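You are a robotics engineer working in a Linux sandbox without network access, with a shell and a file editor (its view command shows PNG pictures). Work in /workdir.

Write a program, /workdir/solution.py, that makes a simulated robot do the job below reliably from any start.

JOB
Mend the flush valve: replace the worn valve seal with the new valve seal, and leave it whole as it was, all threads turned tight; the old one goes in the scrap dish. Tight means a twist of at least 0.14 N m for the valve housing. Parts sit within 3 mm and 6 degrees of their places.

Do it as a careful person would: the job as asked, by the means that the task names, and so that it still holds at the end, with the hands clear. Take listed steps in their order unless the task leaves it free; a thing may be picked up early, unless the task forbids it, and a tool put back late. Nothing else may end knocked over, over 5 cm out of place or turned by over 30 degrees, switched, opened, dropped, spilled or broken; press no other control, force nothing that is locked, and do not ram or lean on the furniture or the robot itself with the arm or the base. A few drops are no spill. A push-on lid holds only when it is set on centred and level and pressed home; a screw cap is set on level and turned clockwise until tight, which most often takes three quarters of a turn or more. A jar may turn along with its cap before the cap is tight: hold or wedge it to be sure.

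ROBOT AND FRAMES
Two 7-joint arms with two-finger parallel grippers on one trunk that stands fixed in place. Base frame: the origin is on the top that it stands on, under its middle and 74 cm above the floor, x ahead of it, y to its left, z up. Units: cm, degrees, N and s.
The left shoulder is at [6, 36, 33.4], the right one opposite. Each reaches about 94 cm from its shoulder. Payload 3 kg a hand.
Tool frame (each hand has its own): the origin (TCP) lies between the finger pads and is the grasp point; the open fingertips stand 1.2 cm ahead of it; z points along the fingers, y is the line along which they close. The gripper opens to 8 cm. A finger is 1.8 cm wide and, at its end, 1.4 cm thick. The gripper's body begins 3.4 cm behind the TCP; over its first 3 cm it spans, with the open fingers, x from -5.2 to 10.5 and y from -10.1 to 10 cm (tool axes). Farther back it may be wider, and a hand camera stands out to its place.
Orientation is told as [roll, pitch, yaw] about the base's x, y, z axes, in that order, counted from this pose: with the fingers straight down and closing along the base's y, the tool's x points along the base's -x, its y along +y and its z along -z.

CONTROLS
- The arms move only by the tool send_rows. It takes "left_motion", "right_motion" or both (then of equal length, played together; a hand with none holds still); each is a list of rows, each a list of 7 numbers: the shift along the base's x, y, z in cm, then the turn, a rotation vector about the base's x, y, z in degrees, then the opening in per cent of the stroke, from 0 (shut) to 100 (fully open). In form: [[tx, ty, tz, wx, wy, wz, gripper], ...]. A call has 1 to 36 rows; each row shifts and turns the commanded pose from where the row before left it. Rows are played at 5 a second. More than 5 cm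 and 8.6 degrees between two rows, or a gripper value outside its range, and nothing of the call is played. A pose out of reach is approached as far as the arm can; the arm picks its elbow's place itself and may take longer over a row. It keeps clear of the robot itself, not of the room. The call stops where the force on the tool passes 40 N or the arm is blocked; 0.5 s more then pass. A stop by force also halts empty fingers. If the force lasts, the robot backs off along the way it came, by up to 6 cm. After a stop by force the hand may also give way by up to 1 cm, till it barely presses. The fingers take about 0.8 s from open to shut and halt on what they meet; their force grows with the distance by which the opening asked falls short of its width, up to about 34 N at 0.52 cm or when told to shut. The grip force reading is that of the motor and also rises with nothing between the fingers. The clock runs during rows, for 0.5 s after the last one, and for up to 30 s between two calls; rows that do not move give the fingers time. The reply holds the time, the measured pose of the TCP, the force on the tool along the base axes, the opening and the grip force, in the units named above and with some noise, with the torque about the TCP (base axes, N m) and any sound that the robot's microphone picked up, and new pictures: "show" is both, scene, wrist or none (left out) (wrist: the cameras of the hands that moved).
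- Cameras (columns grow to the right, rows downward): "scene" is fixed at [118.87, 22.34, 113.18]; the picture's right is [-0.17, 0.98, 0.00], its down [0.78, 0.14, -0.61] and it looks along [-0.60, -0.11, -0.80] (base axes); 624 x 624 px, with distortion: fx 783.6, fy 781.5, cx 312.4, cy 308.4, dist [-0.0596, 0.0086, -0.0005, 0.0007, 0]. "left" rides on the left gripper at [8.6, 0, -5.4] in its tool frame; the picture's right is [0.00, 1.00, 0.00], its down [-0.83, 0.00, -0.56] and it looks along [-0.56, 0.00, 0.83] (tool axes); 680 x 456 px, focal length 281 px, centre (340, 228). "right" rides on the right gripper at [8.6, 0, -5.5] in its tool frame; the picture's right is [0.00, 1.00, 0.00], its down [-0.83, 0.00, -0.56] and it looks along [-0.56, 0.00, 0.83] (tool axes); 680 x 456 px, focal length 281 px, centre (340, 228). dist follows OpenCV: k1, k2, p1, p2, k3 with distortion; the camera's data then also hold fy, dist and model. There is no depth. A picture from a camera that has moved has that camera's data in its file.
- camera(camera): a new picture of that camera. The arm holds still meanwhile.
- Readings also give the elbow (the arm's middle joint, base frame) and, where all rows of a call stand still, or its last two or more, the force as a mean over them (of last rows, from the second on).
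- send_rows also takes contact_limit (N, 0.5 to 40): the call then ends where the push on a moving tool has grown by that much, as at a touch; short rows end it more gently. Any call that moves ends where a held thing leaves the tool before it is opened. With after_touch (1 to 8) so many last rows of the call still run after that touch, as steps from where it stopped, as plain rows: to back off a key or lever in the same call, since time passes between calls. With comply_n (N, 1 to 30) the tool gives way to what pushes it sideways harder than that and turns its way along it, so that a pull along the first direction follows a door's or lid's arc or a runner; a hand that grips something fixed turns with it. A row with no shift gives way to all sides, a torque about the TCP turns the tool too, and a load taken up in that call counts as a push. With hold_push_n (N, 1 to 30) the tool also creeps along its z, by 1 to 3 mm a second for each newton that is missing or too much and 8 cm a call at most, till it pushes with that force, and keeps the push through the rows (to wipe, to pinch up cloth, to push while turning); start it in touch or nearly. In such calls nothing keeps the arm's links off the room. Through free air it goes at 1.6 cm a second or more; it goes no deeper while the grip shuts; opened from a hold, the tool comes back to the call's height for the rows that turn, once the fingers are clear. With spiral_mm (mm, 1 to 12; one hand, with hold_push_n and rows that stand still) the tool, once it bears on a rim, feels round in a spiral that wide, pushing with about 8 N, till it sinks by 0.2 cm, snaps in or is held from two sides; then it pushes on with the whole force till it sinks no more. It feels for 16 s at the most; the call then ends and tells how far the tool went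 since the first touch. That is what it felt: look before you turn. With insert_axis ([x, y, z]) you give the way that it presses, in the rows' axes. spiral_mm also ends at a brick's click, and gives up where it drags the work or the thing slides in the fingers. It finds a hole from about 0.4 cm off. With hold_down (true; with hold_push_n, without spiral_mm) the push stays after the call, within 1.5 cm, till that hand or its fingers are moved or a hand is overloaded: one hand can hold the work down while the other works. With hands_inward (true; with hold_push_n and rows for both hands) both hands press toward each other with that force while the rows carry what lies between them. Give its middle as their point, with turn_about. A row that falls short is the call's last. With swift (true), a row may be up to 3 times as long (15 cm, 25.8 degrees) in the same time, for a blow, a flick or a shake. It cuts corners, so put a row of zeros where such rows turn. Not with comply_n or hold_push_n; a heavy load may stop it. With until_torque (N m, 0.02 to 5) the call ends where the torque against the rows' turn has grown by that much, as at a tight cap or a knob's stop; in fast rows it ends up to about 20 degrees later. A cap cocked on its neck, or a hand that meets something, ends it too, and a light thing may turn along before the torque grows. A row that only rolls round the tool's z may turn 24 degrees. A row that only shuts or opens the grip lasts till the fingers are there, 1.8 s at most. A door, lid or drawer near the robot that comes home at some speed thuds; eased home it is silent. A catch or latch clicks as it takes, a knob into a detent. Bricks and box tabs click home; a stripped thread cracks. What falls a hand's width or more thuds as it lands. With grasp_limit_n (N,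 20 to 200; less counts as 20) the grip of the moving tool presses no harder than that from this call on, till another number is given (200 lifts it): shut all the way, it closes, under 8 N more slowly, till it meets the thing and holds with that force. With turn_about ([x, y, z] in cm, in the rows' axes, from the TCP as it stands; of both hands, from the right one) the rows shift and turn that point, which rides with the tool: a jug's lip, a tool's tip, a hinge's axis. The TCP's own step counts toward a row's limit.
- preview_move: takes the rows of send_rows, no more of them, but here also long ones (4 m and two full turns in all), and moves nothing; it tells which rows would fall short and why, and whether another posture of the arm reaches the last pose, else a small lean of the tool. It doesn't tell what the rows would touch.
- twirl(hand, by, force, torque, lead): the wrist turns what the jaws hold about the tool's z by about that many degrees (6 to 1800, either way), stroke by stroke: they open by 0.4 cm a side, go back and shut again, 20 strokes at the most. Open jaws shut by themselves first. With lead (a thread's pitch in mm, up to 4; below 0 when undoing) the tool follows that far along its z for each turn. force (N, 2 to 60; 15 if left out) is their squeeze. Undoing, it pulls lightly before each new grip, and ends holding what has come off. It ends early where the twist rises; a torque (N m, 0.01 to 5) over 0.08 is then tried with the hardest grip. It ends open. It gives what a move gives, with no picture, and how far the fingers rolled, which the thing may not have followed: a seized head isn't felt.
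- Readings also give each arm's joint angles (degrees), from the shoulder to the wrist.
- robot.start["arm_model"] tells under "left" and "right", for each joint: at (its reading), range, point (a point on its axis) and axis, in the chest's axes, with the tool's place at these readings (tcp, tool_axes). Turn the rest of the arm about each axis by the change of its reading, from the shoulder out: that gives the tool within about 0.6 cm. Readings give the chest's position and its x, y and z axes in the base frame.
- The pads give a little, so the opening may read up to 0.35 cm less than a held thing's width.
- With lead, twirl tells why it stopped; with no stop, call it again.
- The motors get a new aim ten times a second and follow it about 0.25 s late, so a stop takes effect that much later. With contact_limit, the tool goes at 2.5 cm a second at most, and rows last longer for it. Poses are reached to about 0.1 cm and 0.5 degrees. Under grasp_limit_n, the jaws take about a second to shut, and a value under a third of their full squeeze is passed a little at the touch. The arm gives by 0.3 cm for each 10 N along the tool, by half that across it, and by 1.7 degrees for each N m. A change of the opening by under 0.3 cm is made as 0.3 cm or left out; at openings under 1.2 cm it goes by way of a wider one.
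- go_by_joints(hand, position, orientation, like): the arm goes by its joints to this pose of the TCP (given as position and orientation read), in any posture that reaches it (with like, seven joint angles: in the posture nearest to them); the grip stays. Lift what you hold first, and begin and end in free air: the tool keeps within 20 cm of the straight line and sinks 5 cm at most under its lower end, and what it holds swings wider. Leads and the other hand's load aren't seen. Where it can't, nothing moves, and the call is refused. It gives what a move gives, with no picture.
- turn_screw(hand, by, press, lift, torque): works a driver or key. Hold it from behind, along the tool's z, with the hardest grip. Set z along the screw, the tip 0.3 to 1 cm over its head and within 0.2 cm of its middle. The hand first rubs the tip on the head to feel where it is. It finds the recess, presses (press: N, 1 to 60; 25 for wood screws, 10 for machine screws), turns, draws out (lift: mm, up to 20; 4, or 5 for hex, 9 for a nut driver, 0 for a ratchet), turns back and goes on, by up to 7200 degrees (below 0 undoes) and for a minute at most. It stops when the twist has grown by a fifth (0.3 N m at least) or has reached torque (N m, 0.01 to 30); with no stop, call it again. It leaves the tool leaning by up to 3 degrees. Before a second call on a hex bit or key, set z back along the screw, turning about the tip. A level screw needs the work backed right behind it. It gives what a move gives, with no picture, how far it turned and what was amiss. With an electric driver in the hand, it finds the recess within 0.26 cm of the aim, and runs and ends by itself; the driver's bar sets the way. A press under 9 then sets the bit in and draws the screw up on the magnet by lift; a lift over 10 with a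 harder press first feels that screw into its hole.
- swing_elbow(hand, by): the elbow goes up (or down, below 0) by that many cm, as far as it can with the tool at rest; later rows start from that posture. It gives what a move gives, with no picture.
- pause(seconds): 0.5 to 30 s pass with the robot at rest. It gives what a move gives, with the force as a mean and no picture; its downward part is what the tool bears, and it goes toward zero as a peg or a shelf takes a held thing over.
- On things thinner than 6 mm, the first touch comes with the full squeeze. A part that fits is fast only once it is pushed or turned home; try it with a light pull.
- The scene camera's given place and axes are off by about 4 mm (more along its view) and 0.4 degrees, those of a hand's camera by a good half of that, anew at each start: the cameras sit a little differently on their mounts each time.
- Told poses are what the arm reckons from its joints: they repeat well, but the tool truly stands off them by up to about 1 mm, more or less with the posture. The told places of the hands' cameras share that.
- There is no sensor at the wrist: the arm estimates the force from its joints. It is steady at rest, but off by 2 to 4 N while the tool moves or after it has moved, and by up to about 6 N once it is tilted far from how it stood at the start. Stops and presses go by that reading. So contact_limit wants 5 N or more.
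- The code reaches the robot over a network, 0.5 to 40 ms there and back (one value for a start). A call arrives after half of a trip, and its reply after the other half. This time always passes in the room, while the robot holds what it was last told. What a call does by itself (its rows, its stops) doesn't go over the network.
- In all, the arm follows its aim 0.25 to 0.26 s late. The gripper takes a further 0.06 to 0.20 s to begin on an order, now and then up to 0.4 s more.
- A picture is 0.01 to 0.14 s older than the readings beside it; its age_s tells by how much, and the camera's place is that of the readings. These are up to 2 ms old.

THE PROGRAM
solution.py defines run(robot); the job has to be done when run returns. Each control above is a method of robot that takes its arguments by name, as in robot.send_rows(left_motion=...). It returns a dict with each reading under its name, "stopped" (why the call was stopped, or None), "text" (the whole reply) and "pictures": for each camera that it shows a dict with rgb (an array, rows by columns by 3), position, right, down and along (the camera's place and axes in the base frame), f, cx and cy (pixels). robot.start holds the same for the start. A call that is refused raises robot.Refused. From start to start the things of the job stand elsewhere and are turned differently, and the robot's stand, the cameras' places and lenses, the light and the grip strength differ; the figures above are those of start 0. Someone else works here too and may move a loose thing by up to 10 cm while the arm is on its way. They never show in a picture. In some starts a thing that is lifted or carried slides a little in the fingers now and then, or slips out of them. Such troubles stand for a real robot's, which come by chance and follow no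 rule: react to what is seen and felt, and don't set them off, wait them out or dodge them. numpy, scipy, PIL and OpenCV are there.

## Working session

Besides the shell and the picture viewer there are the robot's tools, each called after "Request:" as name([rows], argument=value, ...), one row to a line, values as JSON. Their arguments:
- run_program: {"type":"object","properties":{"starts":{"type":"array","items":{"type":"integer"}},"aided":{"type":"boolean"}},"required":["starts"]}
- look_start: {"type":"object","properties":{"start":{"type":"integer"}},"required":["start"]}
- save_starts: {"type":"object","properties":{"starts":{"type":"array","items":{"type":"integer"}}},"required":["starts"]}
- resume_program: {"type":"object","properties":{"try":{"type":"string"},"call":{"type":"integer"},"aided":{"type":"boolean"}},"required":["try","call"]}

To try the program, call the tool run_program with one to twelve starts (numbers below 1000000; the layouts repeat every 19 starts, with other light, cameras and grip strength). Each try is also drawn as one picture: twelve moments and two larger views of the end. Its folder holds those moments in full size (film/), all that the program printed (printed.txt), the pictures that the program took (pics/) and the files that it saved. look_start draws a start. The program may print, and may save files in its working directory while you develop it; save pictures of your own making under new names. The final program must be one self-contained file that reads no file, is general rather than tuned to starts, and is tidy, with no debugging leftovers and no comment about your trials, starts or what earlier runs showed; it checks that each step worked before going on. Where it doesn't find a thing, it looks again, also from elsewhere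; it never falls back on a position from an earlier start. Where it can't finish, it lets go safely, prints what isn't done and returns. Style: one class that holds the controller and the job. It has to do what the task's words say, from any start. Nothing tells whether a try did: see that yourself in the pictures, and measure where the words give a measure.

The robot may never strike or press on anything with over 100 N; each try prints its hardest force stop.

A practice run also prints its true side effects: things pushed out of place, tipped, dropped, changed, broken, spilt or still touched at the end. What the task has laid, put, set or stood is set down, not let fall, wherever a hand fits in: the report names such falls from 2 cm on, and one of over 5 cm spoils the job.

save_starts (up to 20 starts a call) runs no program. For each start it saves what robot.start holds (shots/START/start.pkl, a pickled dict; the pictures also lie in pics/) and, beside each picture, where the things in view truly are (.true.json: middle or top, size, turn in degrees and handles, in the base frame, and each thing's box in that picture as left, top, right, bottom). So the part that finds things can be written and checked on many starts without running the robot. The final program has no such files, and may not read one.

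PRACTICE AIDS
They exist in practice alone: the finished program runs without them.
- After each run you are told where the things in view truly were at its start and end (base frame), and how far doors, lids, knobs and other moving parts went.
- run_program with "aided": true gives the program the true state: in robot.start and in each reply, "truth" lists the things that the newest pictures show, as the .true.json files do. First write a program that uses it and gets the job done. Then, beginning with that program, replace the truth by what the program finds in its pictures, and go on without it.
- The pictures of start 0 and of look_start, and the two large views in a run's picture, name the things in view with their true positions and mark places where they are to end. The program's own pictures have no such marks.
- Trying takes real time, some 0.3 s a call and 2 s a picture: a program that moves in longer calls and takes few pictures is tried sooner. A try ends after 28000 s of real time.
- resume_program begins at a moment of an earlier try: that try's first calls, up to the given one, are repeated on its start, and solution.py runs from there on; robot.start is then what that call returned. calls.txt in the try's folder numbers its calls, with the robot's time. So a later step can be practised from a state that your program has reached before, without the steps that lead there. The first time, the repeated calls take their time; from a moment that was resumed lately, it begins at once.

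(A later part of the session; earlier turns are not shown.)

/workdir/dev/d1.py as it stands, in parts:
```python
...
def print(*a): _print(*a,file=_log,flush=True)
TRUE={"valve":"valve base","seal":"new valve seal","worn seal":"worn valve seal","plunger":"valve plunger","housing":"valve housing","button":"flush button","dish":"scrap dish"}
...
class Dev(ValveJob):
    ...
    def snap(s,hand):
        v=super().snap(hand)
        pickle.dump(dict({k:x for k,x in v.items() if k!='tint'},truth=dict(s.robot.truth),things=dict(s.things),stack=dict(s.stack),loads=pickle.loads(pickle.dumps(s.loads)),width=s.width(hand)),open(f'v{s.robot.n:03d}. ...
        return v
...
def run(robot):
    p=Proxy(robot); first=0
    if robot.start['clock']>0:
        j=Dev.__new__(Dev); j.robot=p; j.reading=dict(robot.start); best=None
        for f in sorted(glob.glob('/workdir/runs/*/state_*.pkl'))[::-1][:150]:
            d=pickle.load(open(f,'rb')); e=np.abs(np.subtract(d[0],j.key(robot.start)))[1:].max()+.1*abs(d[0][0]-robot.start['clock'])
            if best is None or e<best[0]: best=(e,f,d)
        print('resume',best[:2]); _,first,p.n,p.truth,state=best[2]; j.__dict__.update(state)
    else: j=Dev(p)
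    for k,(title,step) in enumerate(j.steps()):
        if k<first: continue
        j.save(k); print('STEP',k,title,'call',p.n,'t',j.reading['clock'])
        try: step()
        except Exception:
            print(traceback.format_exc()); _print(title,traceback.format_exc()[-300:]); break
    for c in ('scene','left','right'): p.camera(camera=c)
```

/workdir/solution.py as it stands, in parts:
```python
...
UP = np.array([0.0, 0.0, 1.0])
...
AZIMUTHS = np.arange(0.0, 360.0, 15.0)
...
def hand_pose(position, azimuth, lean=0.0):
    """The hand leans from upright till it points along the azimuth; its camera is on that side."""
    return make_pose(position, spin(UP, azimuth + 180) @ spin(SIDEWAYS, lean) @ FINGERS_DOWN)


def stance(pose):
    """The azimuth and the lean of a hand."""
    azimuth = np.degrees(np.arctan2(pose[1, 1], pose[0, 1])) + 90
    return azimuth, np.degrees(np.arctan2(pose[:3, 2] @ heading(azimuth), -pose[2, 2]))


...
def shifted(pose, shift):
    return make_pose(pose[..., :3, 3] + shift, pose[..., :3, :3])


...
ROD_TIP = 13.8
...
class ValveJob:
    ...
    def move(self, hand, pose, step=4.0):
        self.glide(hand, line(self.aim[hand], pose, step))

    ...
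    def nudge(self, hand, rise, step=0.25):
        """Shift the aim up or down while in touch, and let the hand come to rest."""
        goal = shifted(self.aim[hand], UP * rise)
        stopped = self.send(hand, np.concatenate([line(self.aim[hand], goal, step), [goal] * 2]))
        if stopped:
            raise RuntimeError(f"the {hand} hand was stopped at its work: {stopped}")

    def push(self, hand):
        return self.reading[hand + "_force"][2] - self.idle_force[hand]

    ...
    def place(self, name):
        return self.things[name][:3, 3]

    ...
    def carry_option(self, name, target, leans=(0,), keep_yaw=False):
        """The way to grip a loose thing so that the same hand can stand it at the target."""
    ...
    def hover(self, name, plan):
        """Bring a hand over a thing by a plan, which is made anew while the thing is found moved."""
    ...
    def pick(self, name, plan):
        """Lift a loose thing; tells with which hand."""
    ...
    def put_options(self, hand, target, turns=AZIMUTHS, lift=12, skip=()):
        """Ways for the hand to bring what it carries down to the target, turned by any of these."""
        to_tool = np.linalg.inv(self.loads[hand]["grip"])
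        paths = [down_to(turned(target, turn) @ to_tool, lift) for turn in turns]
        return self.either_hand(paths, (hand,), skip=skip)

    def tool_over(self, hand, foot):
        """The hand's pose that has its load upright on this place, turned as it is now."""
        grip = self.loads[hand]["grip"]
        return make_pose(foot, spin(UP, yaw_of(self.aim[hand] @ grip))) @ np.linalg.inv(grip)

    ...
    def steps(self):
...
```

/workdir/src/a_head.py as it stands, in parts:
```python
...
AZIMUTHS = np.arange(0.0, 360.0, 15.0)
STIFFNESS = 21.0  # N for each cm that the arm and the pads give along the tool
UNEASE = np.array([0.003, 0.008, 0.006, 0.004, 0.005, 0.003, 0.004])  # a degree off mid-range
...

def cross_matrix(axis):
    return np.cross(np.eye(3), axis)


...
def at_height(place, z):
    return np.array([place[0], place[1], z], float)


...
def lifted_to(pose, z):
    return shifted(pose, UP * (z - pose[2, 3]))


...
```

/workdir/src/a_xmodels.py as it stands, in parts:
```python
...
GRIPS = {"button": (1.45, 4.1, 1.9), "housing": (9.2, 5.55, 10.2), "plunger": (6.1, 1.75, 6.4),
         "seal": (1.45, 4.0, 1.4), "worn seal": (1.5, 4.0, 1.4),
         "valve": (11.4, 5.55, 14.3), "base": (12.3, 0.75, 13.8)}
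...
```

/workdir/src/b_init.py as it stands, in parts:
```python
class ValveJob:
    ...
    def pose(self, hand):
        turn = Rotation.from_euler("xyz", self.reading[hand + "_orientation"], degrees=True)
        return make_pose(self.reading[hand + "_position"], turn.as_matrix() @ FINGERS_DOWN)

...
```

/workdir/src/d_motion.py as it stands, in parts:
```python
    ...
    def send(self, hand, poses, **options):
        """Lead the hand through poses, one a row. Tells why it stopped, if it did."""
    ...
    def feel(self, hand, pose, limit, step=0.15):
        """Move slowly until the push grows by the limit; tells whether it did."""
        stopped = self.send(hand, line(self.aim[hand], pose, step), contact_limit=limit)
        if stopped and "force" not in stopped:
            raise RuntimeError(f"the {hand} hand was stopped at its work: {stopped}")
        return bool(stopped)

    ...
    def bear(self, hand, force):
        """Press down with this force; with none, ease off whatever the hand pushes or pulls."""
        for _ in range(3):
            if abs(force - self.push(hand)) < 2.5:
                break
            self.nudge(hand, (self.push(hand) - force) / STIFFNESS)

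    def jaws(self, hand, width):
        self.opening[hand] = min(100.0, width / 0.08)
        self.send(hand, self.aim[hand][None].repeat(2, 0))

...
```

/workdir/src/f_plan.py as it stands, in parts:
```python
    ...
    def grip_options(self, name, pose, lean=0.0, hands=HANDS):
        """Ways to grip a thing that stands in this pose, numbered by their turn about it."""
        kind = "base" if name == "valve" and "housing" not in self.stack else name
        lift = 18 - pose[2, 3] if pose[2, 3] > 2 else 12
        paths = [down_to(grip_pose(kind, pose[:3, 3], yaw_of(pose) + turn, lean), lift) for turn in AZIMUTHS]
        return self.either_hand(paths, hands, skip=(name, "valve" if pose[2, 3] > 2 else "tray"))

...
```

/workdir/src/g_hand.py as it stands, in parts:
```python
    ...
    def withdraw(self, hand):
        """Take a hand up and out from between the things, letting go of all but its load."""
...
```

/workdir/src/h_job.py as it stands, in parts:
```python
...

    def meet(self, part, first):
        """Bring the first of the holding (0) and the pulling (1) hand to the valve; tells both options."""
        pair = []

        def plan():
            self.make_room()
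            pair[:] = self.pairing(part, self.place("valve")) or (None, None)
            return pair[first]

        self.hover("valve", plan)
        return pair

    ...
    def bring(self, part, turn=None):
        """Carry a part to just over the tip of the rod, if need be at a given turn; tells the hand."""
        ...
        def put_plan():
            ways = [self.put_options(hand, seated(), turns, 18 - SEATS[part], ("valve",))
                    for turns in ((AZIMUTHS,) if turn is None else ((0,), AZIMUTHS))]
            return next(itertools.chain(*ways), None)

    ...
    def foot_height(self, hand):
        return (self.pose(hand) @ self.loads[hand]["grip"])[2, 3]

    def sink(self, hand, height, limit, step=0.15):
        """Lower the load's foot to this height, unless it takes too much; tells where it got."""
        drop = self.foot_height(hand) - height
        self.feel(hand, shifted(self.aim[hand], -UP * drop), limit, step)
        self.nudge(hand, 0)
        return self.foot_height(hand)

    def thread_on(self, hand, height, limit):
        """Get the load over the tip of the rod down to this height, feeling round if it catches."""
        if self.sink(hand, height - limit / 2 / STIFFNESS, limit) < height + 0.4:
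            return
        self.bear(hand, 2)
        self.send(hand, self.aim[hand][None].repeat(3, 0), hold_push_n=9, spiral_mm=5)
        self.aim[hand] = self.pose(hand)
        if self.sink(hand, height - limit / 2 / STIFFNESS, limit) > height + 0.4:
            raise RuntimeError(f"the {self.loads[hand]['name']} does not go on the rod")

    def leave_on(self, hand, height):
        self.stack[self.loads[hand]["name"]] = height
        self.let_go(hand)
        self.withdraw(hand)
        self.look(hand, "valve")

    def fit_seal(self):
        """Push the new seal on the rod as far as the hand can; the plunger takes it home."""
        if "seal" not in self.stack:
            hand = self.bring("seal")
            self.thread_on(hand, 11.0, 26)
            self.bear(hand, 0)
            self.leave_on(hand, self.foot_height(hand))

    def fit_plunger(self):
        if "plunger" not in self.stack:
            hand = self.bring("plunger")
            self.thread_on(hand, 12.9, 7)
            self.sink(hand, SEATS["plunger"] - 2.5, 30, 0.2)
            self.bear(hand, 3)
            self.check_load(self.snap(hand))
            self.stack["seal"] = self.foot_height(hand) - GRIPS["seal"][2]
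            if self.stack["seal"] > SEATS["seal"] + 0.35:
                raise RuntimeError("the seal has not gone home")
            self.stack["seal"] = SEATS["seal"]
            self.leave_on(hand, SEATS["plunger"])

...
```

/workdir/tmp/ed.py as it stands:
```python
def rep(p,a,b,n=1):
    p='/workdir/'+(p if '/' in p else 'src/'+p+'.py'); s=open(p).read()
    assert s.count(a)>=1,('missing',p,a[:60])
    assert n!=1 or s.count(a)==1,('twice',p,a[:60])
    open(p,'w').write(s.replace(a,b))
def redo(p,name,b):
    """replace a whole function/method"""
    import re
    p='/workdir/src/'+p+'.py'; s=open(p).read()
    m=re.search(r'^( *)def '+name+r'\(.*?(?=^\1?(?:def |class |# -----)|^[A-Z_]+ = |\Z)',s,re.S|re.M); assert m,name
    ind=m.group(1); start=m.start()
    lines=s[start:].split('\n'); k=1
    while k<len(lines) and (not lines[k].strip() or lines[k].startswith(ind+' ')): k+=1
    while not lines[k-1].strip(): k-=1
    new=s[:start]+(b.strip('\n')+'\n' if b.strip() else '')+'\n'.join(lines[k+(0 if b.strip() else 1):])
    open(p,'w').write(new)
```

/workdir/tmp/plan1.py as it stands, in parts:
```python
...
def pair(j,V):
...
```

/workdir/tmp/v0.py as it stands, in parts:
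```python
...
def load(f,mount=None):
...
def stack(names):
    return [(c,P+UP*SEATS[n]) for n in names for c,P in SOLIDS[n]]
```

```bash
cd /workdir; for d in runs/013_start16; do echo $d; grep -v "^     \[" $d/printed.txt | sed 's/stopped in row \([0-9]*\).*got/STOP\1/' | sed 's/\[[^]]*\]$//' | cut -c1-170 | head -48; done; tail -n 16 dev/e12.py | cut -c1-200;  grep -v "^     \[" runs/014_start16/printed.txt | sed 's/stopped in row \([0-9]*\).*got/STOP\1/' | sed 's/\[[^]]*\]$//' | cut -c1-150 | tail -32
```

```text
runs/013_start16
   T base [49.8, -14.9, 6.9] y50.0 t0 [0.0, 13.8] | seal [49.9, -14.8, 15.7] y74.0 t1 
move t 339.1 stop None [50.14, -14.78, 15.36] [-0.2, 0.1, 0.0] [-1.2, 0.6, -1.1] [-0.02, -0.16, 0.14] 4.28 38.6 
send t 340.4 stop None [50.14, -14.79, 15.12] [-0.2, 0.1, 0.0] [-0.7, 1.0, -1.0] [-0.08, -0.12, 0.13] 4.28 39.3 
send t 341.8 stop None [50.12, -14.78, 14.93] [-0.2, 0.1, 0.0] [-0.7, 0.9, -0.9] [-0.07, -0.08, 0.13] 4.28 38.8 
send t 343.1 stop None [50.16, -14.77, 14.83] [-0.1, 0.1, 0.0] [-2.0, -0.2, 4.3] [-0.07, -0.05, 0.11] 4.28 38.6 
send t 344.4 stop None [50.23, -14.78, 14.79] [-0.2, 0.1, 0.0] [-2.8, -1.0, 8.5] [-0.1, 0.0, 0.11] 4.28 38.8 
   T base [49.9, -14.9, 6.9] y50.0 t0 [0.0, 13.8] | seal [49.8, -14.8, 14.2] y73.0 t1 
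send t 345.8 stop None [50.26, -14.75, 14.47] [0.0, -0.1, 0.0] [1.2, -0.1, 5.8] [-0.01, 0.01, 0.11] 4.28 39.3 
send t 347.1 stop None [50.27, -14.73, 14.29] [0.0, 0.0, 0.0] [-1.5, 0.3, 7.5] [0.05, 0.09, 0.12] 4.28 38.8 
send t 348.4 stop None [50.25, -14.72, 14.14] [0.0, -0.1, 0.0] [0.8, -1.1, 9.3] [0.02, 0.16, 0.13] 4.28 39.0 
send t 349.8 stop None [50.29, -14.75, 13.85] [0.0, -0.1, 0.0] [1.0, -0.9, 8.6] [0.0, 0.17, 0.09] 4.28 39.3 
   T base [49.9, -14.8, 6.9] y50.0 t0 [0.0, 13.8] | seal [49.9, -14.7, 13.3] y73.0 t1 
send t 351.1 stop None [50.28, -14.73, 13.65] [0.0, -0.1, 0.0] [0.2, -1.1, 9.5] [0.01, 0.11, 0.12] 4.28 38.7 
send t 352.4 stop None [50.28, -14.67, 13.42] [0.0, -0.1, 0.0] [0.2, -0.8, 9.1] [-0.02, 0.07, 0.11] 4.28 39.7 
send t 353.8 stop None [50.31, -14.69, 13.12] [0.0, -0.1, 0.0] [1.8, 0.6, 8.2] [-0.03, 0.05, 0.13] 4.28 39.4 
send t 355.1 stop None [50.3, -14.69, 12.9] [0.0, -0.1, 0.0] [0.9, 1.8, 8.0] [-0.01, 0.08, 0.18] 4.28 39.5 
   T base [49.9, -14.7, 6.9] y50.0 t0 [0.0, 13.8] | seal [49.9, -14.7, 12.3] y73.0 t1 
send t 356.4 stop None [50.3, -14.66, 12.6] [0.0, 0.0, 0.0] [0.1, 1.0, 7.7] [-0.06, 0.1, 0.11] 4.28 39.2 
send t 357.8 stop None [50.28, -14.7, 12.38] [0.0, 0.0, 0.0] [-0.8, 0.4, 7.4] [0.0, 0.06, 0.11] 4.28 39.0 
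send t 359.1 stop None [50.33, -14.68, 12.1] [0.0, 0.0, 0.1] [-0.3, 0.3, 7.4] [0.03, 0.03, 0.14] 4.28 39.1 
send t 360.4 stop None [50.29, -14.69, 11.96] [0.0, -0.1, 0.1] [0.0, 1.2, 8.0] [0.06, 0.02, 0.16] 4.28 39.2 
   T base [49.9, -14.7, 6.9] y50.0 t0 [0.0, 13.8] | seal [49.9, -14.7, 11.4] y73.0 t1 
send t 361.8 stop None [50.36, -14.68, 11.71] [0.0, -0.1, 0.1] [0.0, 1.6, 7.6] [0.03, 0.0, 0.16] 4.28 39.1 
send t 363.1 stop None [50.29, -14.68, 11.55] [0.0, -0.1, 0.0] [1.1, 0.6, 7.9] [0.02, -0.01, 0.16] 4.28 39.2 
   T base [49.9, -14.7, 6.9] y50.0 t0 [0.0, 13.8] | seal [49.9, -14.7, 10.9] y73.0 t1 
jaw t 364.7 stop None [50.28, -14.68, 11.54] [0.0, -0.1, 0.1] [-0.1, 0.3, -0.7] [0.04, -0.06, 0.16] 5.58 0.0 
move t 365.8 stop None [50.14, -14.82, 19.08] [0.0, -0.2, 0.0] [0.4, 0.0, 1.1] [-0.04, 0.0, 0.01] 5.58 0.0 
   T base [49.9, -14.7, 6.9] y50.0 t0 [0.0, 13.8] | seal [49.9, -14.7, 10.9] y73.0 t1 
    x.move(h,V+[0,0,22],v=3);x.look(h,'n3'); brief(x,'plunger','float','base')
    for d in [0.5,0.4,0.3,0.2,0.1,0.0]:
        off=np.array(x.truth['valve plunger']['centre'])-x.pos(h); off[2]=0
        V=np.array(x.truth['valve base']['centre'])*[1,1,0]
        print('=== offset',d,off)
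        x.move(h,V-off+[0,d,20.6],v=2,**N)
        x.move(h,V-off+[0,d,20.6],v=2)
        r=x.move(h,V-off+[0,d,18.6],v=.2,contact_limit=6)
        x.look(h,'n_%d'%(d*100)); brief(x,'base','plunger')
        if not r['stopped']: break
        x.move(h,x.pos(h)+[0,0,1.5],v=1,**N)
        x.look(h,'n_%db'%(d*100)); brief(x,'base','plunger')
    for i in range(10):
        r=x.send(h,[[0,0,-.2,0,0,0,0]]*5+[[0]*7]*2,contact_limit=25)
        if r['stopped']: break
    x.look(h,'n4'); brief(x,'base','plunger','new','float')
move t 380.2 stop STOP6 [49.94, -14.23, 19.87] [-0.1, 0.2, 0.0] [-0.2, 0.6, 0.0] [0.0, -0.1, 0.06] 1.73 39.1 
   T base [49.9, -14.7, 6.9] y50.0 t0 [0.0, 13.8] | plunger [49.9, -14.2, 17.0] y52.0 t0 
   T base [49.9, -14.7, 6.9] y50.0 t0 [0.0, 13.8] | plunger [49.9, -14.2, 18.5] y52.0 t0 
=== offset 0.4 
move t 383.3 stop None [49.95, -14.37, 20.54] [-0.1, 0.2, 0.0] [-0.3, 0.3, -0.3] [0.11, -0.06, 0.08] 1.73 39.0 
move t 385.2 stop STOP7 [49.93, -14.4, 19.78] [-0.1, 0.2, 0.0] [-0.3, 0.2, -0.2] [0.08, -0.13, 0.14] 1.73 39.7 
   T base [49.9, -14.7, 6.9] y50.0 t0 [0.0, 13.8] | plunger [49.9, -14.4, 16.9] y52.0 t0 
   T base [49.9, -14.7, 6.9] y50.0 t0 [0.0, 13.8] | plunger [50.0, -14.4, 18.4] y52.0 t0 
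=== offset 0.3 
move t 388.3 stop None [49.94, -14.36, 20.57] [-0.1, 0.2, 0.0] [-0.1, -0.4, -1.4] [0.14, -0.09, 0.1] 1.73 38.5 
move t 390.2 stop STOP7 [49.92, -14.43, 19.75] [-0.1, 0.2, 0.0] [0.4, -0.4, 0.2] [0.15, -0.05, 0.06] 1.73 38.8 
   T base [49.9, -14.7, 6.9] y50.0 t0 [0.0, 13.8] | plunger [49.9, -14.4, 16.9] y52.0 t0 
   T base [49.9, -14.7, 6.9] y50.0 t0 [0.0, 13.8] | plunger [49.9, -14.4, 18.4] y52.0 t0 
=== offset 0.2 
move t 393.3 stop None [49.87, -14.49, 20.62] [-0.1, 0.2, 0.0] [0.3, 0.0, -0.9] [0.17, -0.02, 0.0] 1.73 39.4 
move t 395.4 stop STOP8 [49.91, -14.51, 19.64] [-0.1, 0.2, 0.0] [0.6, -0.6, 0.2] [0.1, 0.03, 0.01] 1.73 38.7 
   T base [49.9, -14.7, 6.9] y50.0 t0 [0.0, 13.8] | plunger [49.9, -14.5, 16.8] y52.0 t0 
   T base [49.9, -14.7, 6.9] y50.0 t0 [0.0, 13.8] | plunger [49.8, -14.4, 18.3] y52.0 t0 
=== offset 0.1 
move t 398.5 stop None [49.94, -14.61, 20.61] [-0.1, 0.2, 0.0] [-0.2, 0.5, -1.1] [-0.01, -0.07, 0.07] 1.73 38.5 
move t 401.4 stop None [49.92, -14.63, 18.57] [-0.1, 0.2, 0.0] [-0.2, 0.8, -0.5] [0.02, -0.06, -0.05] 1.73 39.0 
   T base [49.9, -14.7, 6.9] y50.0 t0 [0.0, 13.8] | plunger [49.9, -14.7, 15.7] y52.0 t0 
send t 403.4 stop None [49.91, -14.65, 17.7] [0.0, 0.1, 0.0] [-0.4, 0.6, 2.0] [0.02, -0.11, -0.07] 1.73 38.9 
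send t 405.3 stop None [50.02, -14.67, 16.99] [0.0, 0.1, 0.0] [-1.1, 0.0, 7.7] [0.13, -0.14, 0.05] 1.73 39.1 
send t 407.2 stop None [50.0, -14.66, 15.99] [0.1, 0.1, 0.0] [-0.9, 0.3, 8.0] [0.03, -0.04, 0.07] 1.73 38.8 
send t 409.2 stop None [50.01, -14.65, 15.02] [0.1, 0.0, 0.0] [-0.3, -0.1, 8.3] [0.05, -0.07, -0.01] 1.73 38.8 
send t 411.1 stop None [50.0, -14.64, 13.95] [-0.1, 0.2, 0.0] [-2.6, -0.4, 8.1] [0.03, -0.12, -0.04] 1.73 39.0 
send t 413.0 stop None [49.95, -14.64, 12.93] [0.0, -0.1, 0.0] [0.9, -0.5, 6.6] [0.11, -0.18, 0.0] 1.73 38.8 
send t 414.9 stop None [49.99, -14.64, 11.93] [0.0, -0.1, 0.0] [0.7, 0.2, 6.8] [0.01, -0.07, 0.02] 1.73 38.7 
send t 416.8 stop None [49.98, -14.66, 10.99] [0.0, -0.1, 0.0] [0.0, 1.0, 6.7] [-0.05, -0.16, 0.02] 1.73 38.7 
send t 418.7 stop STOP7 [50.05, -14.67, 10.9] [0.0, -0.2, -0.1] [-0.5, 0.8, 1.0] [-0.12, -0.15, 0.05] 1.73 39.5 
   T base [50.0, -14.7, 6.9] y50.0 t0 [0.0, 13.8] | seal [50.0, -14.6, 4.1] y73.0 t0 [3.4, 4.8] | plunger [50.1, -14.7, 8.0] y52.0 t0 [4.8, 11.2] | fl
```

```bash
cd /workdir; ls runs/025_start16/pics | tail -8; python - <<'EOF'
import cv2,glob,pickle,numpy as np
a=pickle.load(open('runs/025_start16/v228.pkl','rb'))['rgb'][:,:,::-1]
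b=cv2.imread(sorted(glob.glob('runs/025_start16/pics/*right.png'))[-1])
c=cv2.imread('runs/013_start16/m1_11.png'); d=cv2.imread('runs/013_start16/m0.png')
f=lambda i:cv2.resize(i[170:400,220:460],None,fx=2.2,fy=2.2,interpolation=cv2.INTER_CUBIC)
cv2.imwrite('tmp/a.png',np.vstack([np.hstack([f(a),f(b)]),np.hstack([f(d),f(c)])]))
EOF
tail -c 1500 runs/025_start16/pics/$(ls runs/025_start16/pics | grep right.json | tail -1); grep -c . runs/025_start16/log.txt
```

```text
266_right.json
266_right.png
276_scene.json
276_scene.png
277_left.json
277_left.png
278_right.json
278_right.png
{"position": [45.7, -22.57, 19.52], "right": [-0.7974, 0.6034, 0.0074], "down": [0.5059, 0.6619, 0.5531], "along": [0.3288, 0.4448, -0.8331], "f": 281.3, "cx": 340.0, "cy": 228.0, "age_s": 0.133}83
```

View /workdir/tmp/a.png

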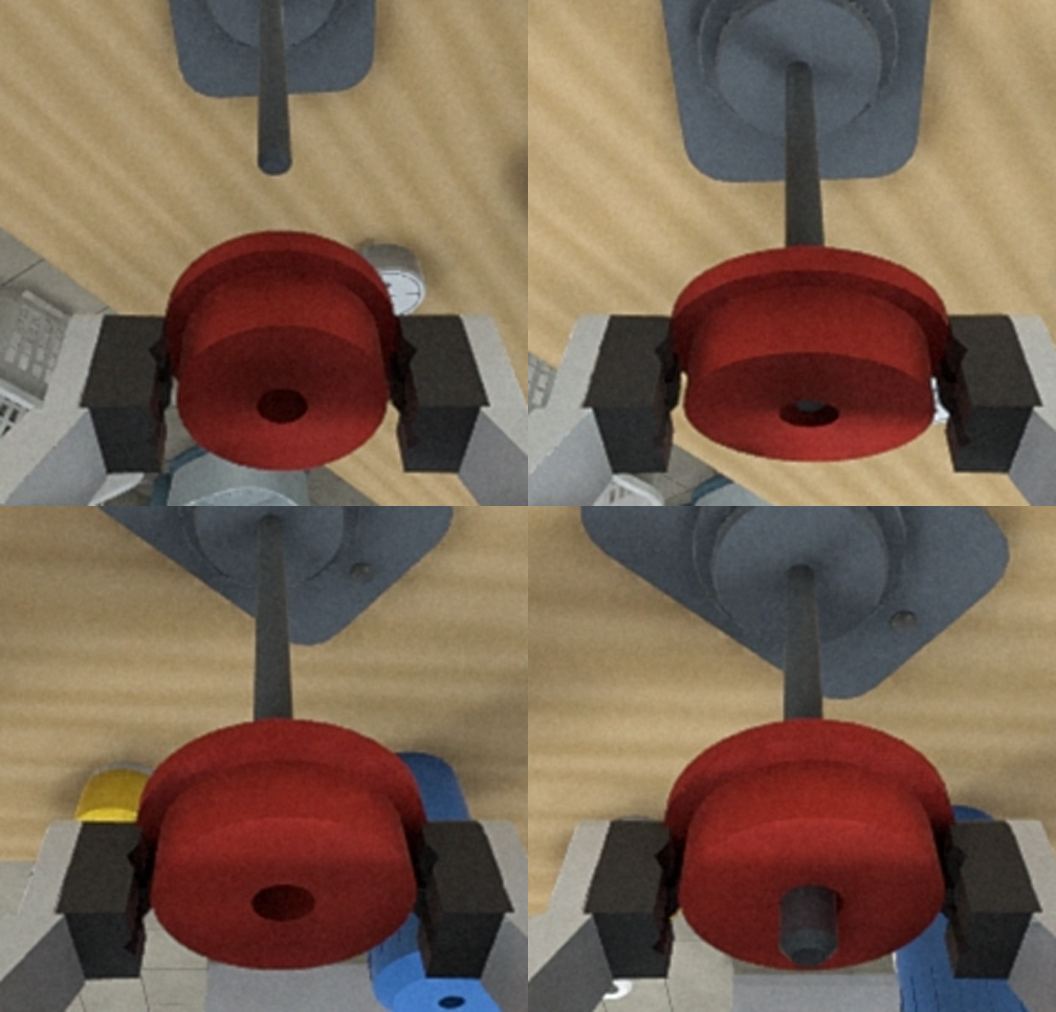

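```bash
cd /workdir; python - <<'EOF'
import sys; sys.path.insert(0,'tmp')
from ed import *
rep('dev/d1.py',"    for k,(title,step) in enumerate(j.steps()):","    if 'main' in globals(): return main(j)\n    for k,(title,step) in enumerate(j.steps()):")
rep('dev/d1.py',"    for c in ('scene','left','right'): p.camera(camera=c)","    for c in ('scene','left','right'): p.camera(camera=c)\n    print('END',*[(n,*j.tr(n)) for n in TRUE if j.tr(n)])")
EOF
cat > tmp/build.sh <<'EOF'
#!/bin/bash
cd /workdir; cat src/[a-y]_*.py ${@:-src/z_run.py} > solution.py; python -m py_compile solution.py && wc -l solution.py
EOF
cat > dev/x1.py <<'EOF'
def main(j):
    def tr(h):
        j.snap(h); print('      T',j.tr('seal'),j.tr('valve'))
    def plan(): return j.carry_option('seal',shifted(j.things['valve'],UP*3.4))
    h=j.pick('seal',plan)
    j.hover('valve',lambda:j.put_options(h,shifted(j.things['valve'],UP*3.4),AZIMUTHS,15,('valve',))[0])
    az=stance(j.aim[h])[0]
    for height in (1.6,.9,.4): j.move(h,hand_pose(j.tool_over(h,j.place('valve')+UP*(ROD_TIP+height))[:3,3],az),.5)
    tr(h)
    for i in range(12):
        j.nudge(h,-.25,.125); tr(h)
        if j.push(h)>25: break
EOF
tmp/build.sh dev/d1.py dev/x1.py
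```

```text
1530 solution.py
```

Request:
resume_program(try="runs/025_start16", call=214, aided=true)

```text
start 16: the program ran to its end; ended at 429 s after 42 calls; force stops 0; side effects: fv seal is still touched; picture: runs/026_start16/film.png
truly, at the start (base frame, cm): valve base middle [49.8, -15.3, 6.9], turned 46.0 degrees; new valve seal middle [39.6, -35.1, 1.1], turned 62.0 degrees; valve housing middle [49.8, -15.3, 7.3], turned 46.0 degrees; flush button middle [49.8, -15.3, 13.4], turned 46.0 degrees; scrap dish top [46.8, 24.8, 0.4], turned -105.0 degrees; spares tray middle [39.6, -35.1, 0.6], turned 62.0 degrees; scrap dish middle [46.8, 24.8, 1.1], turned 75.0 degrees; valve leaflet middle [22.7, 5.3, 13.3], turned 97.0 degrees
truly, at the end (base frame, cm): valve base middle [51.5, -15.2, 6.9], turned 56.0 degrees; new valve seal middle [51.4, -15.2, 12.5], turned 125.0 degrees; valve plunger middle [60.1, -45.1, 3.2], turned 1.0 degrees; valve float middle [60.1, -45.1, 1.8], turned 0.0 degrees; valve housing middle [44.9, 6.0, 5.1], turned 35.0 degrees; flush button middle [57.0, 3.1, 1.0], turned 60.0 degrees; worn valve seal middle [47.6, 24.5, 1.1], turned -95.0 degrees; scrap dish top [46.8, 24.8, 0.4], turned -105.0 degrees; spares tray middle [39.6, -35.1, 0.6], turned 62.0 degrees; valve leaflet middle [22.7, 5.3, 13.3], turned 97.0 degrees; scrap dish middle [46.8, 24.8, 1.1], turned 75.0 degrees
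```

```bash
cd /workdir; tail -32 runs/026_start16/log.txt | sed 's/array//g; s/  */ /g' | cut -c1-200
```

```text
 .226 404s r 7 p[39.42, -35.16, 13.93] o[0.4, -0.1, -15.1] f[-0.2, 0.5, -1.3] tz-0.05 w3.55 
 .227 407s r 13 p[51.15, -15.43, 19.88] o[0.3, -0.2, 52.9] f[0.2, 0.5, -0.9] tz-0.09 w3.55 
 check#228 seal [ 51.26 -15.31 18.41] up [-0.01 -0.01] err [-0.04 -0.11 0.01] yaw 68 125.0 tilt 0
 spot#228 valve 2 [ 51.23 -15.36 0. ] 56.4 err [0.03 0.04 0. ] yaw 56.0 tilt 0
 .229 410s r 8 p[51.09, -15.5, 16.87] o[-0.2, -0.1, 52.9] f[0.1, 0.9, 0.3] tz0.0 w3.55 
 .230 411s r 3 p[51.14, -15.5, 16.18] o[0.1, 0.2, 53.0] f[-0.6, 0.4, 0.0] tz-0.05 w3.55 
 .231 412s r 3 p[51.2, -15.45, 15.65] o[0.1, 0.2, 52.9] f[0.8, 0.1, 0.2] tz-0.05 w3.55 
 T (([ 51.4, -15.2, 14.1]), 125.0, 0) (([ 51.2, -15.4, 0. ]), 56.0, 0)
 .233 413s r 4 p[51.21, -15.45, 15.39] o[0.1, 0.2, 52.9] f[0.5, 0.5, -0.3] tz-0.03 w3.55 
 T (([ 51.4, -15.2, 13.9]), 125.0, 0) (([ 51.2, -15.4, 0. ]), 56.0, 0)
 .235 414s r 4 p[51.21, -15.46, 15.18] o[0.1, 0.2, 52.9] f[0.4, 0.8, -1.1] tz-0.04 w3.55 
 T (([ 51.4, -15.2, 13.7]), 125.0, 0) (([ 51.2, -15.4, 0. ]), 56.0, 0)
 .237 416s r 4 p[51.22, -15.45, 15.11] o[0.1, 0.2, 52.9] f[0.2, 0.4, 1.6] tz-0.06 w3.55 
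 T (([ 51.4, -15.2, 13.6]), 125.0, 0) (([ 51.2, -15.4, 0. ]), 56.0, 0)
 .239 417s r 4 p[51.23, -15.45, 15.08] o[0.1, 0.2, 52.9] f[-2.3, -1.0, 8.6] tz-0.07 w3.55 
 T (([ 51.4, -15.2, 13.6]), 125.0, 0) (([ 51.3, -15.3, 0. ]), 56.0, 0)
 .241 419s r 4 p[51.25, -15.44, 14.99] o[-0.2, 0.0, 53.0] f[0.8, -0.3, 10.3] tz-0.06 w4.22 
 T (([ 51.4, -15.2, 13.5]), 125.0, 0) (([ 51.4, -15.3, 0. ]), 56.0, 0)
 .243 420s r 4 p[51.23, -15.45, 14.97] o[-0.3, 0.0, 53.0] f[-1.4, -1.1, 15.4] tz-0.06 w4.25 
 T (([ 51.4, -15.2, 13.5]), 125.0, 0) (([ 51.4, -15.3, 0. ]), 56.0, 0)
 .245 422s r 4 p[51.24, -15.42, 14.31] o[-0.1, 0.1, 53.0] f[-2.0, -0.6, 7.6] tz-0.04 w4.25 
 T (([ 51.4, -15.2, 12.8]), 125.0, 0) (([ 51.5, -15.2, 0. ]), 56.0, 0)
 .247 423s r 4 p[51.25, -15.45, 14.16] o[-0.2, -0.1, 53.0] f[-0.4, 0.8, 8.7] tz-0.02 w4.25 
 T (([ 51.4, -15.2, 12.7]), 125.0, 0) (([ 51.5, -15.2, 0. ]), 56.0, 0)
 .249 424s r 4 p[51.26, -15.47, 13.92] o[-0.2, -0.1, 53.0] f[0.0, 0.5, 8.9] tz-0.01 w4.25 
 T (([ 51.4, -15.2, 12.5]), 125.0, 0) (([ 51.5, -15.2, 0. ]), 56.0, 0)
 .251 426s r 4 p[51.27, -15.44, 13.7] o[-0.2, -0.1, 53.0] f[-0.3, 0.5, 8.3] tz-0.02 w4.25 
 T (([ 51.4, -15.2, 12.2]), 125.0, 0) (([ 51.5, -15.2, 0. ]), 56.0, 0)
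 .253 427s r 4 p[51.25, -15.43, 13.51] o[-0.2, -0.1, 53.0] f[1.1, 0.1, 8.6] tz-0.03 w4.25 
 T (([ 51.4, -15.2, 12. ]), 125.0, 0) (([ 51.5, -15.2, 0. ]), 56.0, 0)
 .255 429s r 4 p[51.26, -15.41, 13.22] o[-0.2, -0.1, 53.0] f[1.1, -0.1, 9.0] tz0.02 w4.25 
 T (([ 51.4, -15.2, 11.8]), 125.0, 0) (([ 51.5, -15.2, 0. ]), 56.0, 0)
```

```bash
cd /workdir; cat > dev/x1.py <<'EOF'
def main(j):
    h='right'; j.aim[h]=j.pose(h); j.opening[h]=0; j.idle_force[h]=0
    def tr():
        j.snap(h); print('      T',j.tr('seal'),j.tr('valve'))
    tr()
    for i in range(4):
        j.nudge(h,-.3,.15); tr()
        if j.push(h)>22: break
    j.bear(h,0)
    for i in range(4):
        j.nudge(h,.4,.15); tr()
EOF
tmp/build.sh dev/d1.py dev/x1.py
```

```text
1529 solution.py
```

Request:
resume_program(try="runs/025_start16", call=233, aided=true)

```text
start 16: the program ran to its end; ended at 432 s after 18 calls; force stops 0; side effects: fv seal is still touched; picture: runs/027_start16/film.png
truly, at the start (base frame, cm): valve base middle [49.8, -15.3, 6.9], turned 46.0 degrees; new valve seal middle [39.6, -35.1, 1.1], turned 62.0 degrees; valve housing middle [49.8, -15.3, 7.3], turned 46.0 degrees; flush button middle [49.8, -15.3, 13.4], turned 46.0 degrees; scrap dish top [46.8, 24.8, 0.4], turned -105.0 degrees; spares tray middle [39.6, -35.1, 0.6], turned 62.0 degrees; scrap dish middle [46.8, 24.8, 1.1], turned 75.0 degrees; valve leaflet middle [22.7, 5.3, 13.3], turned 97.0 degrees
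truly, at the end (base frame, cm): valve base middle [51.3, -15.3, 8.5], turned 56.0 degrees; new valve seal middle [51.4, -15.3, 15.1], turned 127.0 degrees; valve plunger middle [60.1, -45.1, 3.2], turned 1.0 degrees; valve float middle [60.1, -45.1, 1.8], turned 0.0 degrees; valve housing middle [44.9, 6.0, 5.1], turned 35.0 degrees; flush button middle [57.0, 3.1, 1.0], turned 60.0 degrees; worn valve seal middle [47.6, 24.5, 1.1], turned -95.0 degrees; scrap dish top [46.8, 24.8, 0.4], turned -105.0 degrees; spares tray middle [39.6, -35.2, 0.6], turned 62.0 degrees; valve leaflet middle [22.7, 5.3, 13.3], turned 97.0 degrees; scrap dish middle [46.8, 24.8, 1.1], turned 75.0 degrees
```

```bash
cd /workdir; tail -32 runs/027_start16/log.txt | sed 's/array//g; s/  */ /g' | cut -c1-200
```

```text
resume (np.float64(67.22), '/workdir/runs/025_start16/state_4.pkl')
 T (([ 51.3, -15.3, 12.4]), 127.0, 12) (([ 51.3, -15.3, 0. ]), 56.0, 0)
 .171 419s r 5 p[51.27, -15.41, 14.26] o[0.1, 0.6, 52.9] f[-1.9, -1.0, 7.2] tz-0.04 w4.3 
 T (([ 51.4, -15.3, 12.4]), 127.0, 12) (([ 51.4, -15.3, 0. ]), 56.0, 0)
 .173 420s r 5 p[51.34, -15.38, 14.26] o[0.0, 0.4, 52.9] f[-1.6, -1.5, 12.8] tz-0.04 w4.3 
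 T (([ 51.5, -15.3, 12.4]), 127.0, 12) (([ 51.4, -15.3, 0. ]), 56.0, 0)
 .175 422s r 5 p[51.34, -15.38, 14.23] o[0.2, 0.4, 52.9] f[-3.9, -2.9, 17.7] tz-0.02 w4.3 
 T (([ 51.5, -15.3, 12.3]), 127.0, 11) (([ 51.4, -15.3, 0. ]), 56.0, 0)
 .177 423s r 5 p[51.37, -15.4, 14.15] o[0.2, 0.4, 52.9] f[-6.7, -3.9, 24.4] tz-0.02 w4.3 
 T (([ 51.5, -15.3, 12.3]), 127.0, 11) (([ 51.4, -15.3, 0. ]), 56.0, 0)
 .179 425s r 7 p[51.24, -15.41, 14.17] o[0.5, 0.8, 52.9] f[-0.1, -0.1, -2.0] tz-0.06 w4.3 
 .180 427s r 5 p[51.22, -15.41, 14.55] o[0.5, 0.8, 52.9] f[-0.2, -0.3, -1.8] tz-0.09 w4.3 
 T (([ 51.3, -15.3, 12.7]), 127.0, 10) (([ 51.3, -15.3, 0.4]), 56.0, 0)
 .182 428s r 5 p[51.25, -15.35, 14.94] o[0.5, 0.8, 52.9] f[0.3, 0.6, -1.6] tz-0.04 w4.3 
 T (([ 51.3, -15.3, 13.1]), 127.0, 10) (([ 51.3, -15.3, 0.8]), 56.0, 0)
 .184 430s r 5 p[51.25, -15.37, 15.36] o[0.5, 0.8, 52.9] f[0.2, 0.2, -1.7] tz-0.06 w4.3 
 T (([ 51.3, -15.2, 13.5]), 127.0, 10) (([ 51.3, -15.3, 1.2]), 56.0, 0)
 .186 432s r 5 p[51.27, -15.4, 15.78] o[0.5, 0.8, 52.9] f[0.1, -0.4, -2.0] tz-0.06 w4.3 
 T (([ 51.4, -15.3, 14. ]), 127.0, 10) (([ 51.3, -15.3, 1.6]), 56.0, 0)
```

```bash
cd /workdir; cat > dev/x1.py <<'EOF'
def main(j):
    h='right'; j.aim[h]=j.pose(h); j.opening[h]=0; j.idle_force[h]=0
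    def tr():
        j.snap(h); print('      T',j.tr('seal'),j.tr('valve'))
    j.jaws(h,6); tr()
    az=stance(j.aim[h])[0]
    j.move(h,hand_pose([51.3,-15.3,16.5],az)); j.jaws(h,1.5); tr()
    for i in range(12):
        j.nudge(h,-.4,.2); tr()
        if j.push(h)>26: break
    j.bear(h,0); j.jaws(h,3); j.move(h,lifted_to(j.aim[h],18)); tr()
EOF
tmp/build.sh dev/d1.py dev/x1.py
```

```text
1529 solution.py
```

Request:
resume_program(try="runs/025_start16", call=233, aided=true)

```text
start 16: the program ran to its end; ended at 443 s after 33 calls; force stops 0; side effects: none; picture: runs/028_start16/film.png
truly, at the start (base frame, cm): valve base middle [49.8, -15.3, 6.9], turned 46.0 degrees; new valve seal middle [39.6, -35.1, 1.1], turned 62.0 degrees; valve housing middle [49.8, -15.3, 7.3], turned 46.0 degrees; flush button middle [49.8, -15.3, 13.4], turned 46.0 degrees; scrap dish top [46.8, 24.8, 0.4], turned -105.0 degrees; spares tray middle [39.6, -35.1, 0.6], turned 62.0 degrees; scrap dish middle [46.8, 24.8, 1.1], turned 75.0 degrees; valve leaflet middle [22.7, 5.3, 13.3], turned 97.0 degrees
truly, at the end (base frame, cm): valve base middle [51.5, -15.2, 6.9], turned 56.0 degrees; new valve seal middle [51.5, -15.2, 10.2], turned 127.0 degrees; valve plunger middle [60.1, -45.1, 3.2], turned 1.0 degrees; valve float middle [60.1, -45.1, 1.8], turned 0.0 degrees; valve housing middle [44.9, 6.0, 5.1], turned 35.0 degrees; flush button middle [57.0, 3.1, 1.0], turned 60.0 degrees; worn valve seal middle [47.6, 24.5, 1.1], turned -95.0 degrees; scrap dish top [46.8, 24.8, 0.4], turned -105.0 degrees; spares tray middle [39.6, -35.2, 0.6], turned 62.0 degrees; valve leaflet middle [22.7, 5.3, 13.3], turned 97.0 degrees; scrap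 dish middle [46.8, 24.8, 1.1], turned 75.0 degrees
```

```bash
cd /workdir; tail -40 runs/028_start16/log.txt | sed 's/array//g; s/  */ /g' | cut -c1-200
```

```text
resume (np.float64(67.22), '/workdir/runs/025_start16/state_4.pkl')
 .170 418s r 2 p[51.2, -15.4, 14.27] o[0.2, 0.6, 52.9] f[0.5, -0.4, 0.0] tz-0.03 w6.0 
 T (([ 51.3, -15.3, 12.4]), 127.0, 12) (([ 51.3, -15.3, 0. ]), 56.0, 0)
 .172 419s r 2 p[51.36, -15.26, 16.53] o[0.2, 0.1, 52.9] f[0.6, 0.7, -0.8] tz0.02 w6.0 
 .173 420s r 2 p[51.36, -15.25, 16.52] o[0.2, 0.1, 52.9] f[0.5, 0.7, -0.8] tz0.01 w1.52 
 T (([ 51.3, -15.3, 12.4]), 127.0, 12) (([ 51.3, -15.3, 0. ]), 56.0, 0)
 .175 422s r 4 p[51.38, -15.26, 16.11] o[0.2, 0.1, 52.9] f[0.6, 0.1, -0.7] tz0.08 w1.52 
 T (([ 51.3, -15.3, 12.4]), 127.0, 12) (([ 51.3, -15.3, 0. ]), 56.0, 0)
 .177 423s r 5 p[51.35, -15.25, 15.75] o[0.2, 0.1, 52.9] f[-0.2, 0.1, -0.5] tz0.09 w1.52 
 T (([ 51.3, -15.3, 12.4]), 127.0, 12) (([ 51.3, -15.3, 0. ]), 56.0, 0)
 .179 425s r 5 p[51.42, -15.27, 15.5] o[0.1, 0.2, 52.9] f[-0.7, -1.3, 4.8] tz0.08 w1.55 
 T (([ 51.4, -15.2, 12.5]), 127.0, 6) (([ 51.4, -15.3, 0. ]), 56.0, 0)
 .181 427s r 5 p[51.46, -15.28, 15.37] o[0.0, -0.1, 52.9] f[1.2, -0.9, 8.2] tz0.06 w1.55 
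 T (([ 51.5, -15.2, 12.7]), 127.0, 0) (([ 51.5, -15.2, 0. ]), 56.0, 0)
 .183 428s r 5 p[51.46, -15.27, 15.0] o[0.1, 0.0, 53.0] f[-1.7, -0.3, 10.1] tz0.05 w1.55 
 T (([ 51.5, -15.2, 12.4]), 127.0, 0) (([ 51.5, -15.2, 0. ]), 56.0, 0)
 .185 430s r 5 p[51.44, -15.23, 14.61] o[0.0, -0.1, 52.9] f[1.1, -1.3, 9.9] tz0.07 w1.55 
 T (([ 51.5, -15.1, 12. ]), 127.0, 0) (([ 51.5, -15.2, 0. ]), 56.0, 0)
 .187 431s r 5 p[51.51, -15.23, 14.19] o[0.0, -0.1, 52.9] f[-0.4, -1.4, 9.2] tz0.03 w1.55 
 T (([ 51.6, -15.1, 11.5]), 127.0, 0) (([ 51.5, -15.2, 0. ]), 56.0, 0)
 .189 433s r 5 p[51.48, -15.24, 13.83] o[0.0, -0.2, 52.9] f[1.1, 0.2, 8.4] tz0.09 w1.55 
 T (([ 51.6, -15.1, 11.2]), 127.0, 0) (([ 51.5, -15.2, 0. ]), 56.0, 0)
 .191 434s r 5 p[51.5, -15.22, 13.42] o[0.0, -0.1, 52.9] f[0.2, -0.1, 8.6] tz0.1 w1.55 
 T (([ 51.6, -15.1, 10.8]), 127.0, 0) (([ 51.5, -15.2, 0. ]), 56.0, 0)
 .193 436s r 5 p[51.49, -15.23, 13.05] o[0.0, -0.1, 52.9] f[-0.5, -0.1, 8.6] tz0.06 w1.55 
 T (([ 51.6, -15.1, 10.4]), 127.0, 0) (([ 51.5, -15.2, 0. ]), 56.0, 0)
 .195 438s r 5 p[51.48, -15.23, 12.63] o[0.0, -0.2, 52.9] f[1.5, 1.0, 8.2] tz0.07 w1.55 
 T (([ 51.6, -15.1, 10. ]), 127.0, 0) (([ 51.5, -15.2, 0. ]), 56.0, 0)
 .197 439s r 5 p[51.5, -15.19, 12.17] o[0.0, -0.1, 52.9] f[0.9, 0.1, 8.4] tz0.02 w1.55 
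 T (([ 51.6, -15.1, 9.5]), 127.0, 0) (([ 51.5, -15.2, 0. ]), 56.0, 0)
 .199 440s r 4 p[51.39, -15.29, 12.27] o[0.2, 0.1, 52.9] f[1.1, 1.2, -0.2] tz-0.06 w1.52 
 .200 442s r 2 p[51.38, -15.29, 12.27] o[0.2, 0.1, 52.9] f[0.8, 1.2, -0.3] tz-0.05 w3.02 
 .201 443s r 3 p[51.35, -15.28, 18.12] o[0.2, 0.1, 52.9] f[0.1, 0.1, -0.1] tz-0.09 w3.02 
 T (([ 51.5, -15.2, 9.5]), 127.0, 0) (([ 51.5, -15.2, 0. ]), 56.0, 0)
```

```bash
cd /workdir; python - <<'EOF'
import sys; sys.path.insert(0,'tmp')
from ed import *
redo('h_job','thread_on','''
    def thread_on(self, hand, height, force):
        """Get the load over the tip of the rod down to this height, feeling round if it catches."""
        if self.sink(hand, height - force / 2 / STIFFNESS, force) < height + 0.4:
            return
        self.bear(hand, 2)
        self.send(hand, self.aim[hand][None].repeat(3, 0), hold_push_n=force, spiral_mm=5)
        self.aim[hand] = self.pose(hand)
        if self.foot_height(hand) > height + 0.4 and self.sink(hand, height - 0.5, force) > height + 0.4:
            raise RuntimeError(f"the {self.loads[hand]['name']} does not go on the rod")
''')
redo('h_job','fit_seal','''
    def fit_seal(self):
        """Start the new seal on the rod, and press it on with the fingertips, which sets it level."""
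        if "seal" not in self.stack:
            hand = self.bring("seal")
            self.thread_on(hand, 12.7, 22)
            self.bear(hand, 0)
            self.leave_on(hand, self.foot_height(hand))
        option = self.hover("valve", lambda: first(self.grip_options("valve", self.things["valve"])))
        hand, azimuth = option["hand"], stance(option["path"][0])[0]
        self.jaws(hand, 1.5)
        for height in (18.0, 16.8):
            self.move(hand, hand_pose(at_height(self.place("valve"), height), azimuth), 2)
        self.feel(hand, lifted_to(self.aim[hand], 11.6), 30, 0.2)
        self.bear(hand, 0)
        self.stack["seal"] = self.pose(hand)[2, 3] - FINGERTIPS - GRIPS["seal"][2]
        self.withdraw(hand)
        if self.stack["seal"] > 10.8:
            raise RuntimeError("the seal does not slide down the rod")
''')
rep('a_head','STIFFNESS =','FINGERTIPS = 1.25  # how far they stand ahead of the grasp point\nSTIFFNESS =')
rep('a_head','def cross_matrix','def first(items):\n    return next(iter(items), None)\n\n\ndef cross_matrix')
import re
for f in('h_job','g_hand'):
    p=f'src/{f}.py'; s=open(p).read()
    s=re.sub(r'next\(iter\((.*)\), None\)\)$',r'first(\1))',s,flags=re.M)
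    open(p,'w').write(s)
rep('h_job','def meet(self, part, first):','def meet(self, part, leader):')
rep('h_job','return pair[first]','return pair[leader]')
rep('h_job','return next(itertools.chain(*ways), None)','return first(itertools.chain(*ways))')
EOF
grep -n "first\b" src/[b-y]*.py | grep -v "first(" ; tmp/build.sh dev/d1.py
```

```text
src/c_kin.py:148:        """The best way to follow each of these paths, best first, if it has any."""
src/d_motion.py:6:        for first in range(0, len(poses), 36):
src/d_motion.py:8:            for pose in poses[first:first + 36]:
src/d_motion.py:87:            first, second = (lifted_to(pose, max(pose[2, 3], height)) for pose in (start, goal))
src/d_motion.py:88:            across = sweep(self.arms[hand]["points"][0], first, second, long_way)
src/f_plan.py:8:        """Options for these paths while the other hand waits, the easiest first."""
src/f_plan.py:67:        """Bare places on the table for a thing, the roomiest and nearest first."""
src/h_job.py:51:        """Bring the first of the holding (0) and the pulling (1) hand to the valve; tells both options."""
src/h_job.py:174:        """Draw the worn seal up the rod, which the other hand holds first above and then below it."""
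1534 solution.py
```

Request:
resume_program(try="runs/025_start16", call=214, aided=true)

```text
start 16: the program ran to its end; ended at 499 s after 66 calls; force stops 0; side effects: none; picture: runs/029_start16/film.png
truly, at the start (base frame, cm): valve base middle [49.8, -15.3, 6.9], turned 46.0 degrees; new valve seal middle [39.6, -35.1, 1.1], turned 62.0 degrees; valve housing middle [49.8, -15.3, 7.3], turned 46.0 degrees; flush button middle [49.8, -15.3, 13.4], turned 46.0 degrees; scrap dish top [46.8, 24.8, 0.4], turned -105.0 degrees; spares tray middle [39.6, -35.1, 0.6], turned 62.0 degrees; scrap dish middle [46.8, 24.8, 1.1], turned 75.0 degrees; valve leaflet middle [22.7, 5.3, 13.3], turned 97.0 degrees
truly, at the end (base frame, cm): valve base middle [51.0, -15.5, 6.9], turned 56.0 degrees; new valve seal middle [51.0, -15.5, 4.1], turned 112.0 degrees; valve plunger middle [51.0, -15.5, 8.0], turned 57.0 degrees; valve float middle [51.0, -15.5, 6.6], turned 57.0 degrees; valve housing middle [45.0, -2.3, 5.1], turned 36.0 degrees; flush button middle [57.0, 3.1, 1.0], turned 60.0 degrees; worn valve seal middle [47.6, 24.5, 1.1], turned -95.0 degrees; scrap dish top [46.8, 24.8, 0.4], turned -105.0 degrees; valve leaflet middle [22.7, 5.3, 13.3], turned 97.0 degrees; scrap dish middle [46.8, 24.8, 1.1], turned 75.0 degrees; spares tray middle [39.6, -35.2, 0.6], turned 62.0 degrees
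set the housing on  name, "base" if name == "valve" and "housing" not in self.stack else name)
    ~~~~~~~~~~^^^^^^^^^^^^^^^^^^^^^^^^^^^^^^^^^^^^^^^^^^^^^^^^^^^^^^^^^^^^^^^^^^^^^^^^^^^^^^^^^^^
  File "solution.py", line 1009, in grasp
    raise RuntimeError(f"the {name} has moved")
RuntimeError: the housing has moved
```

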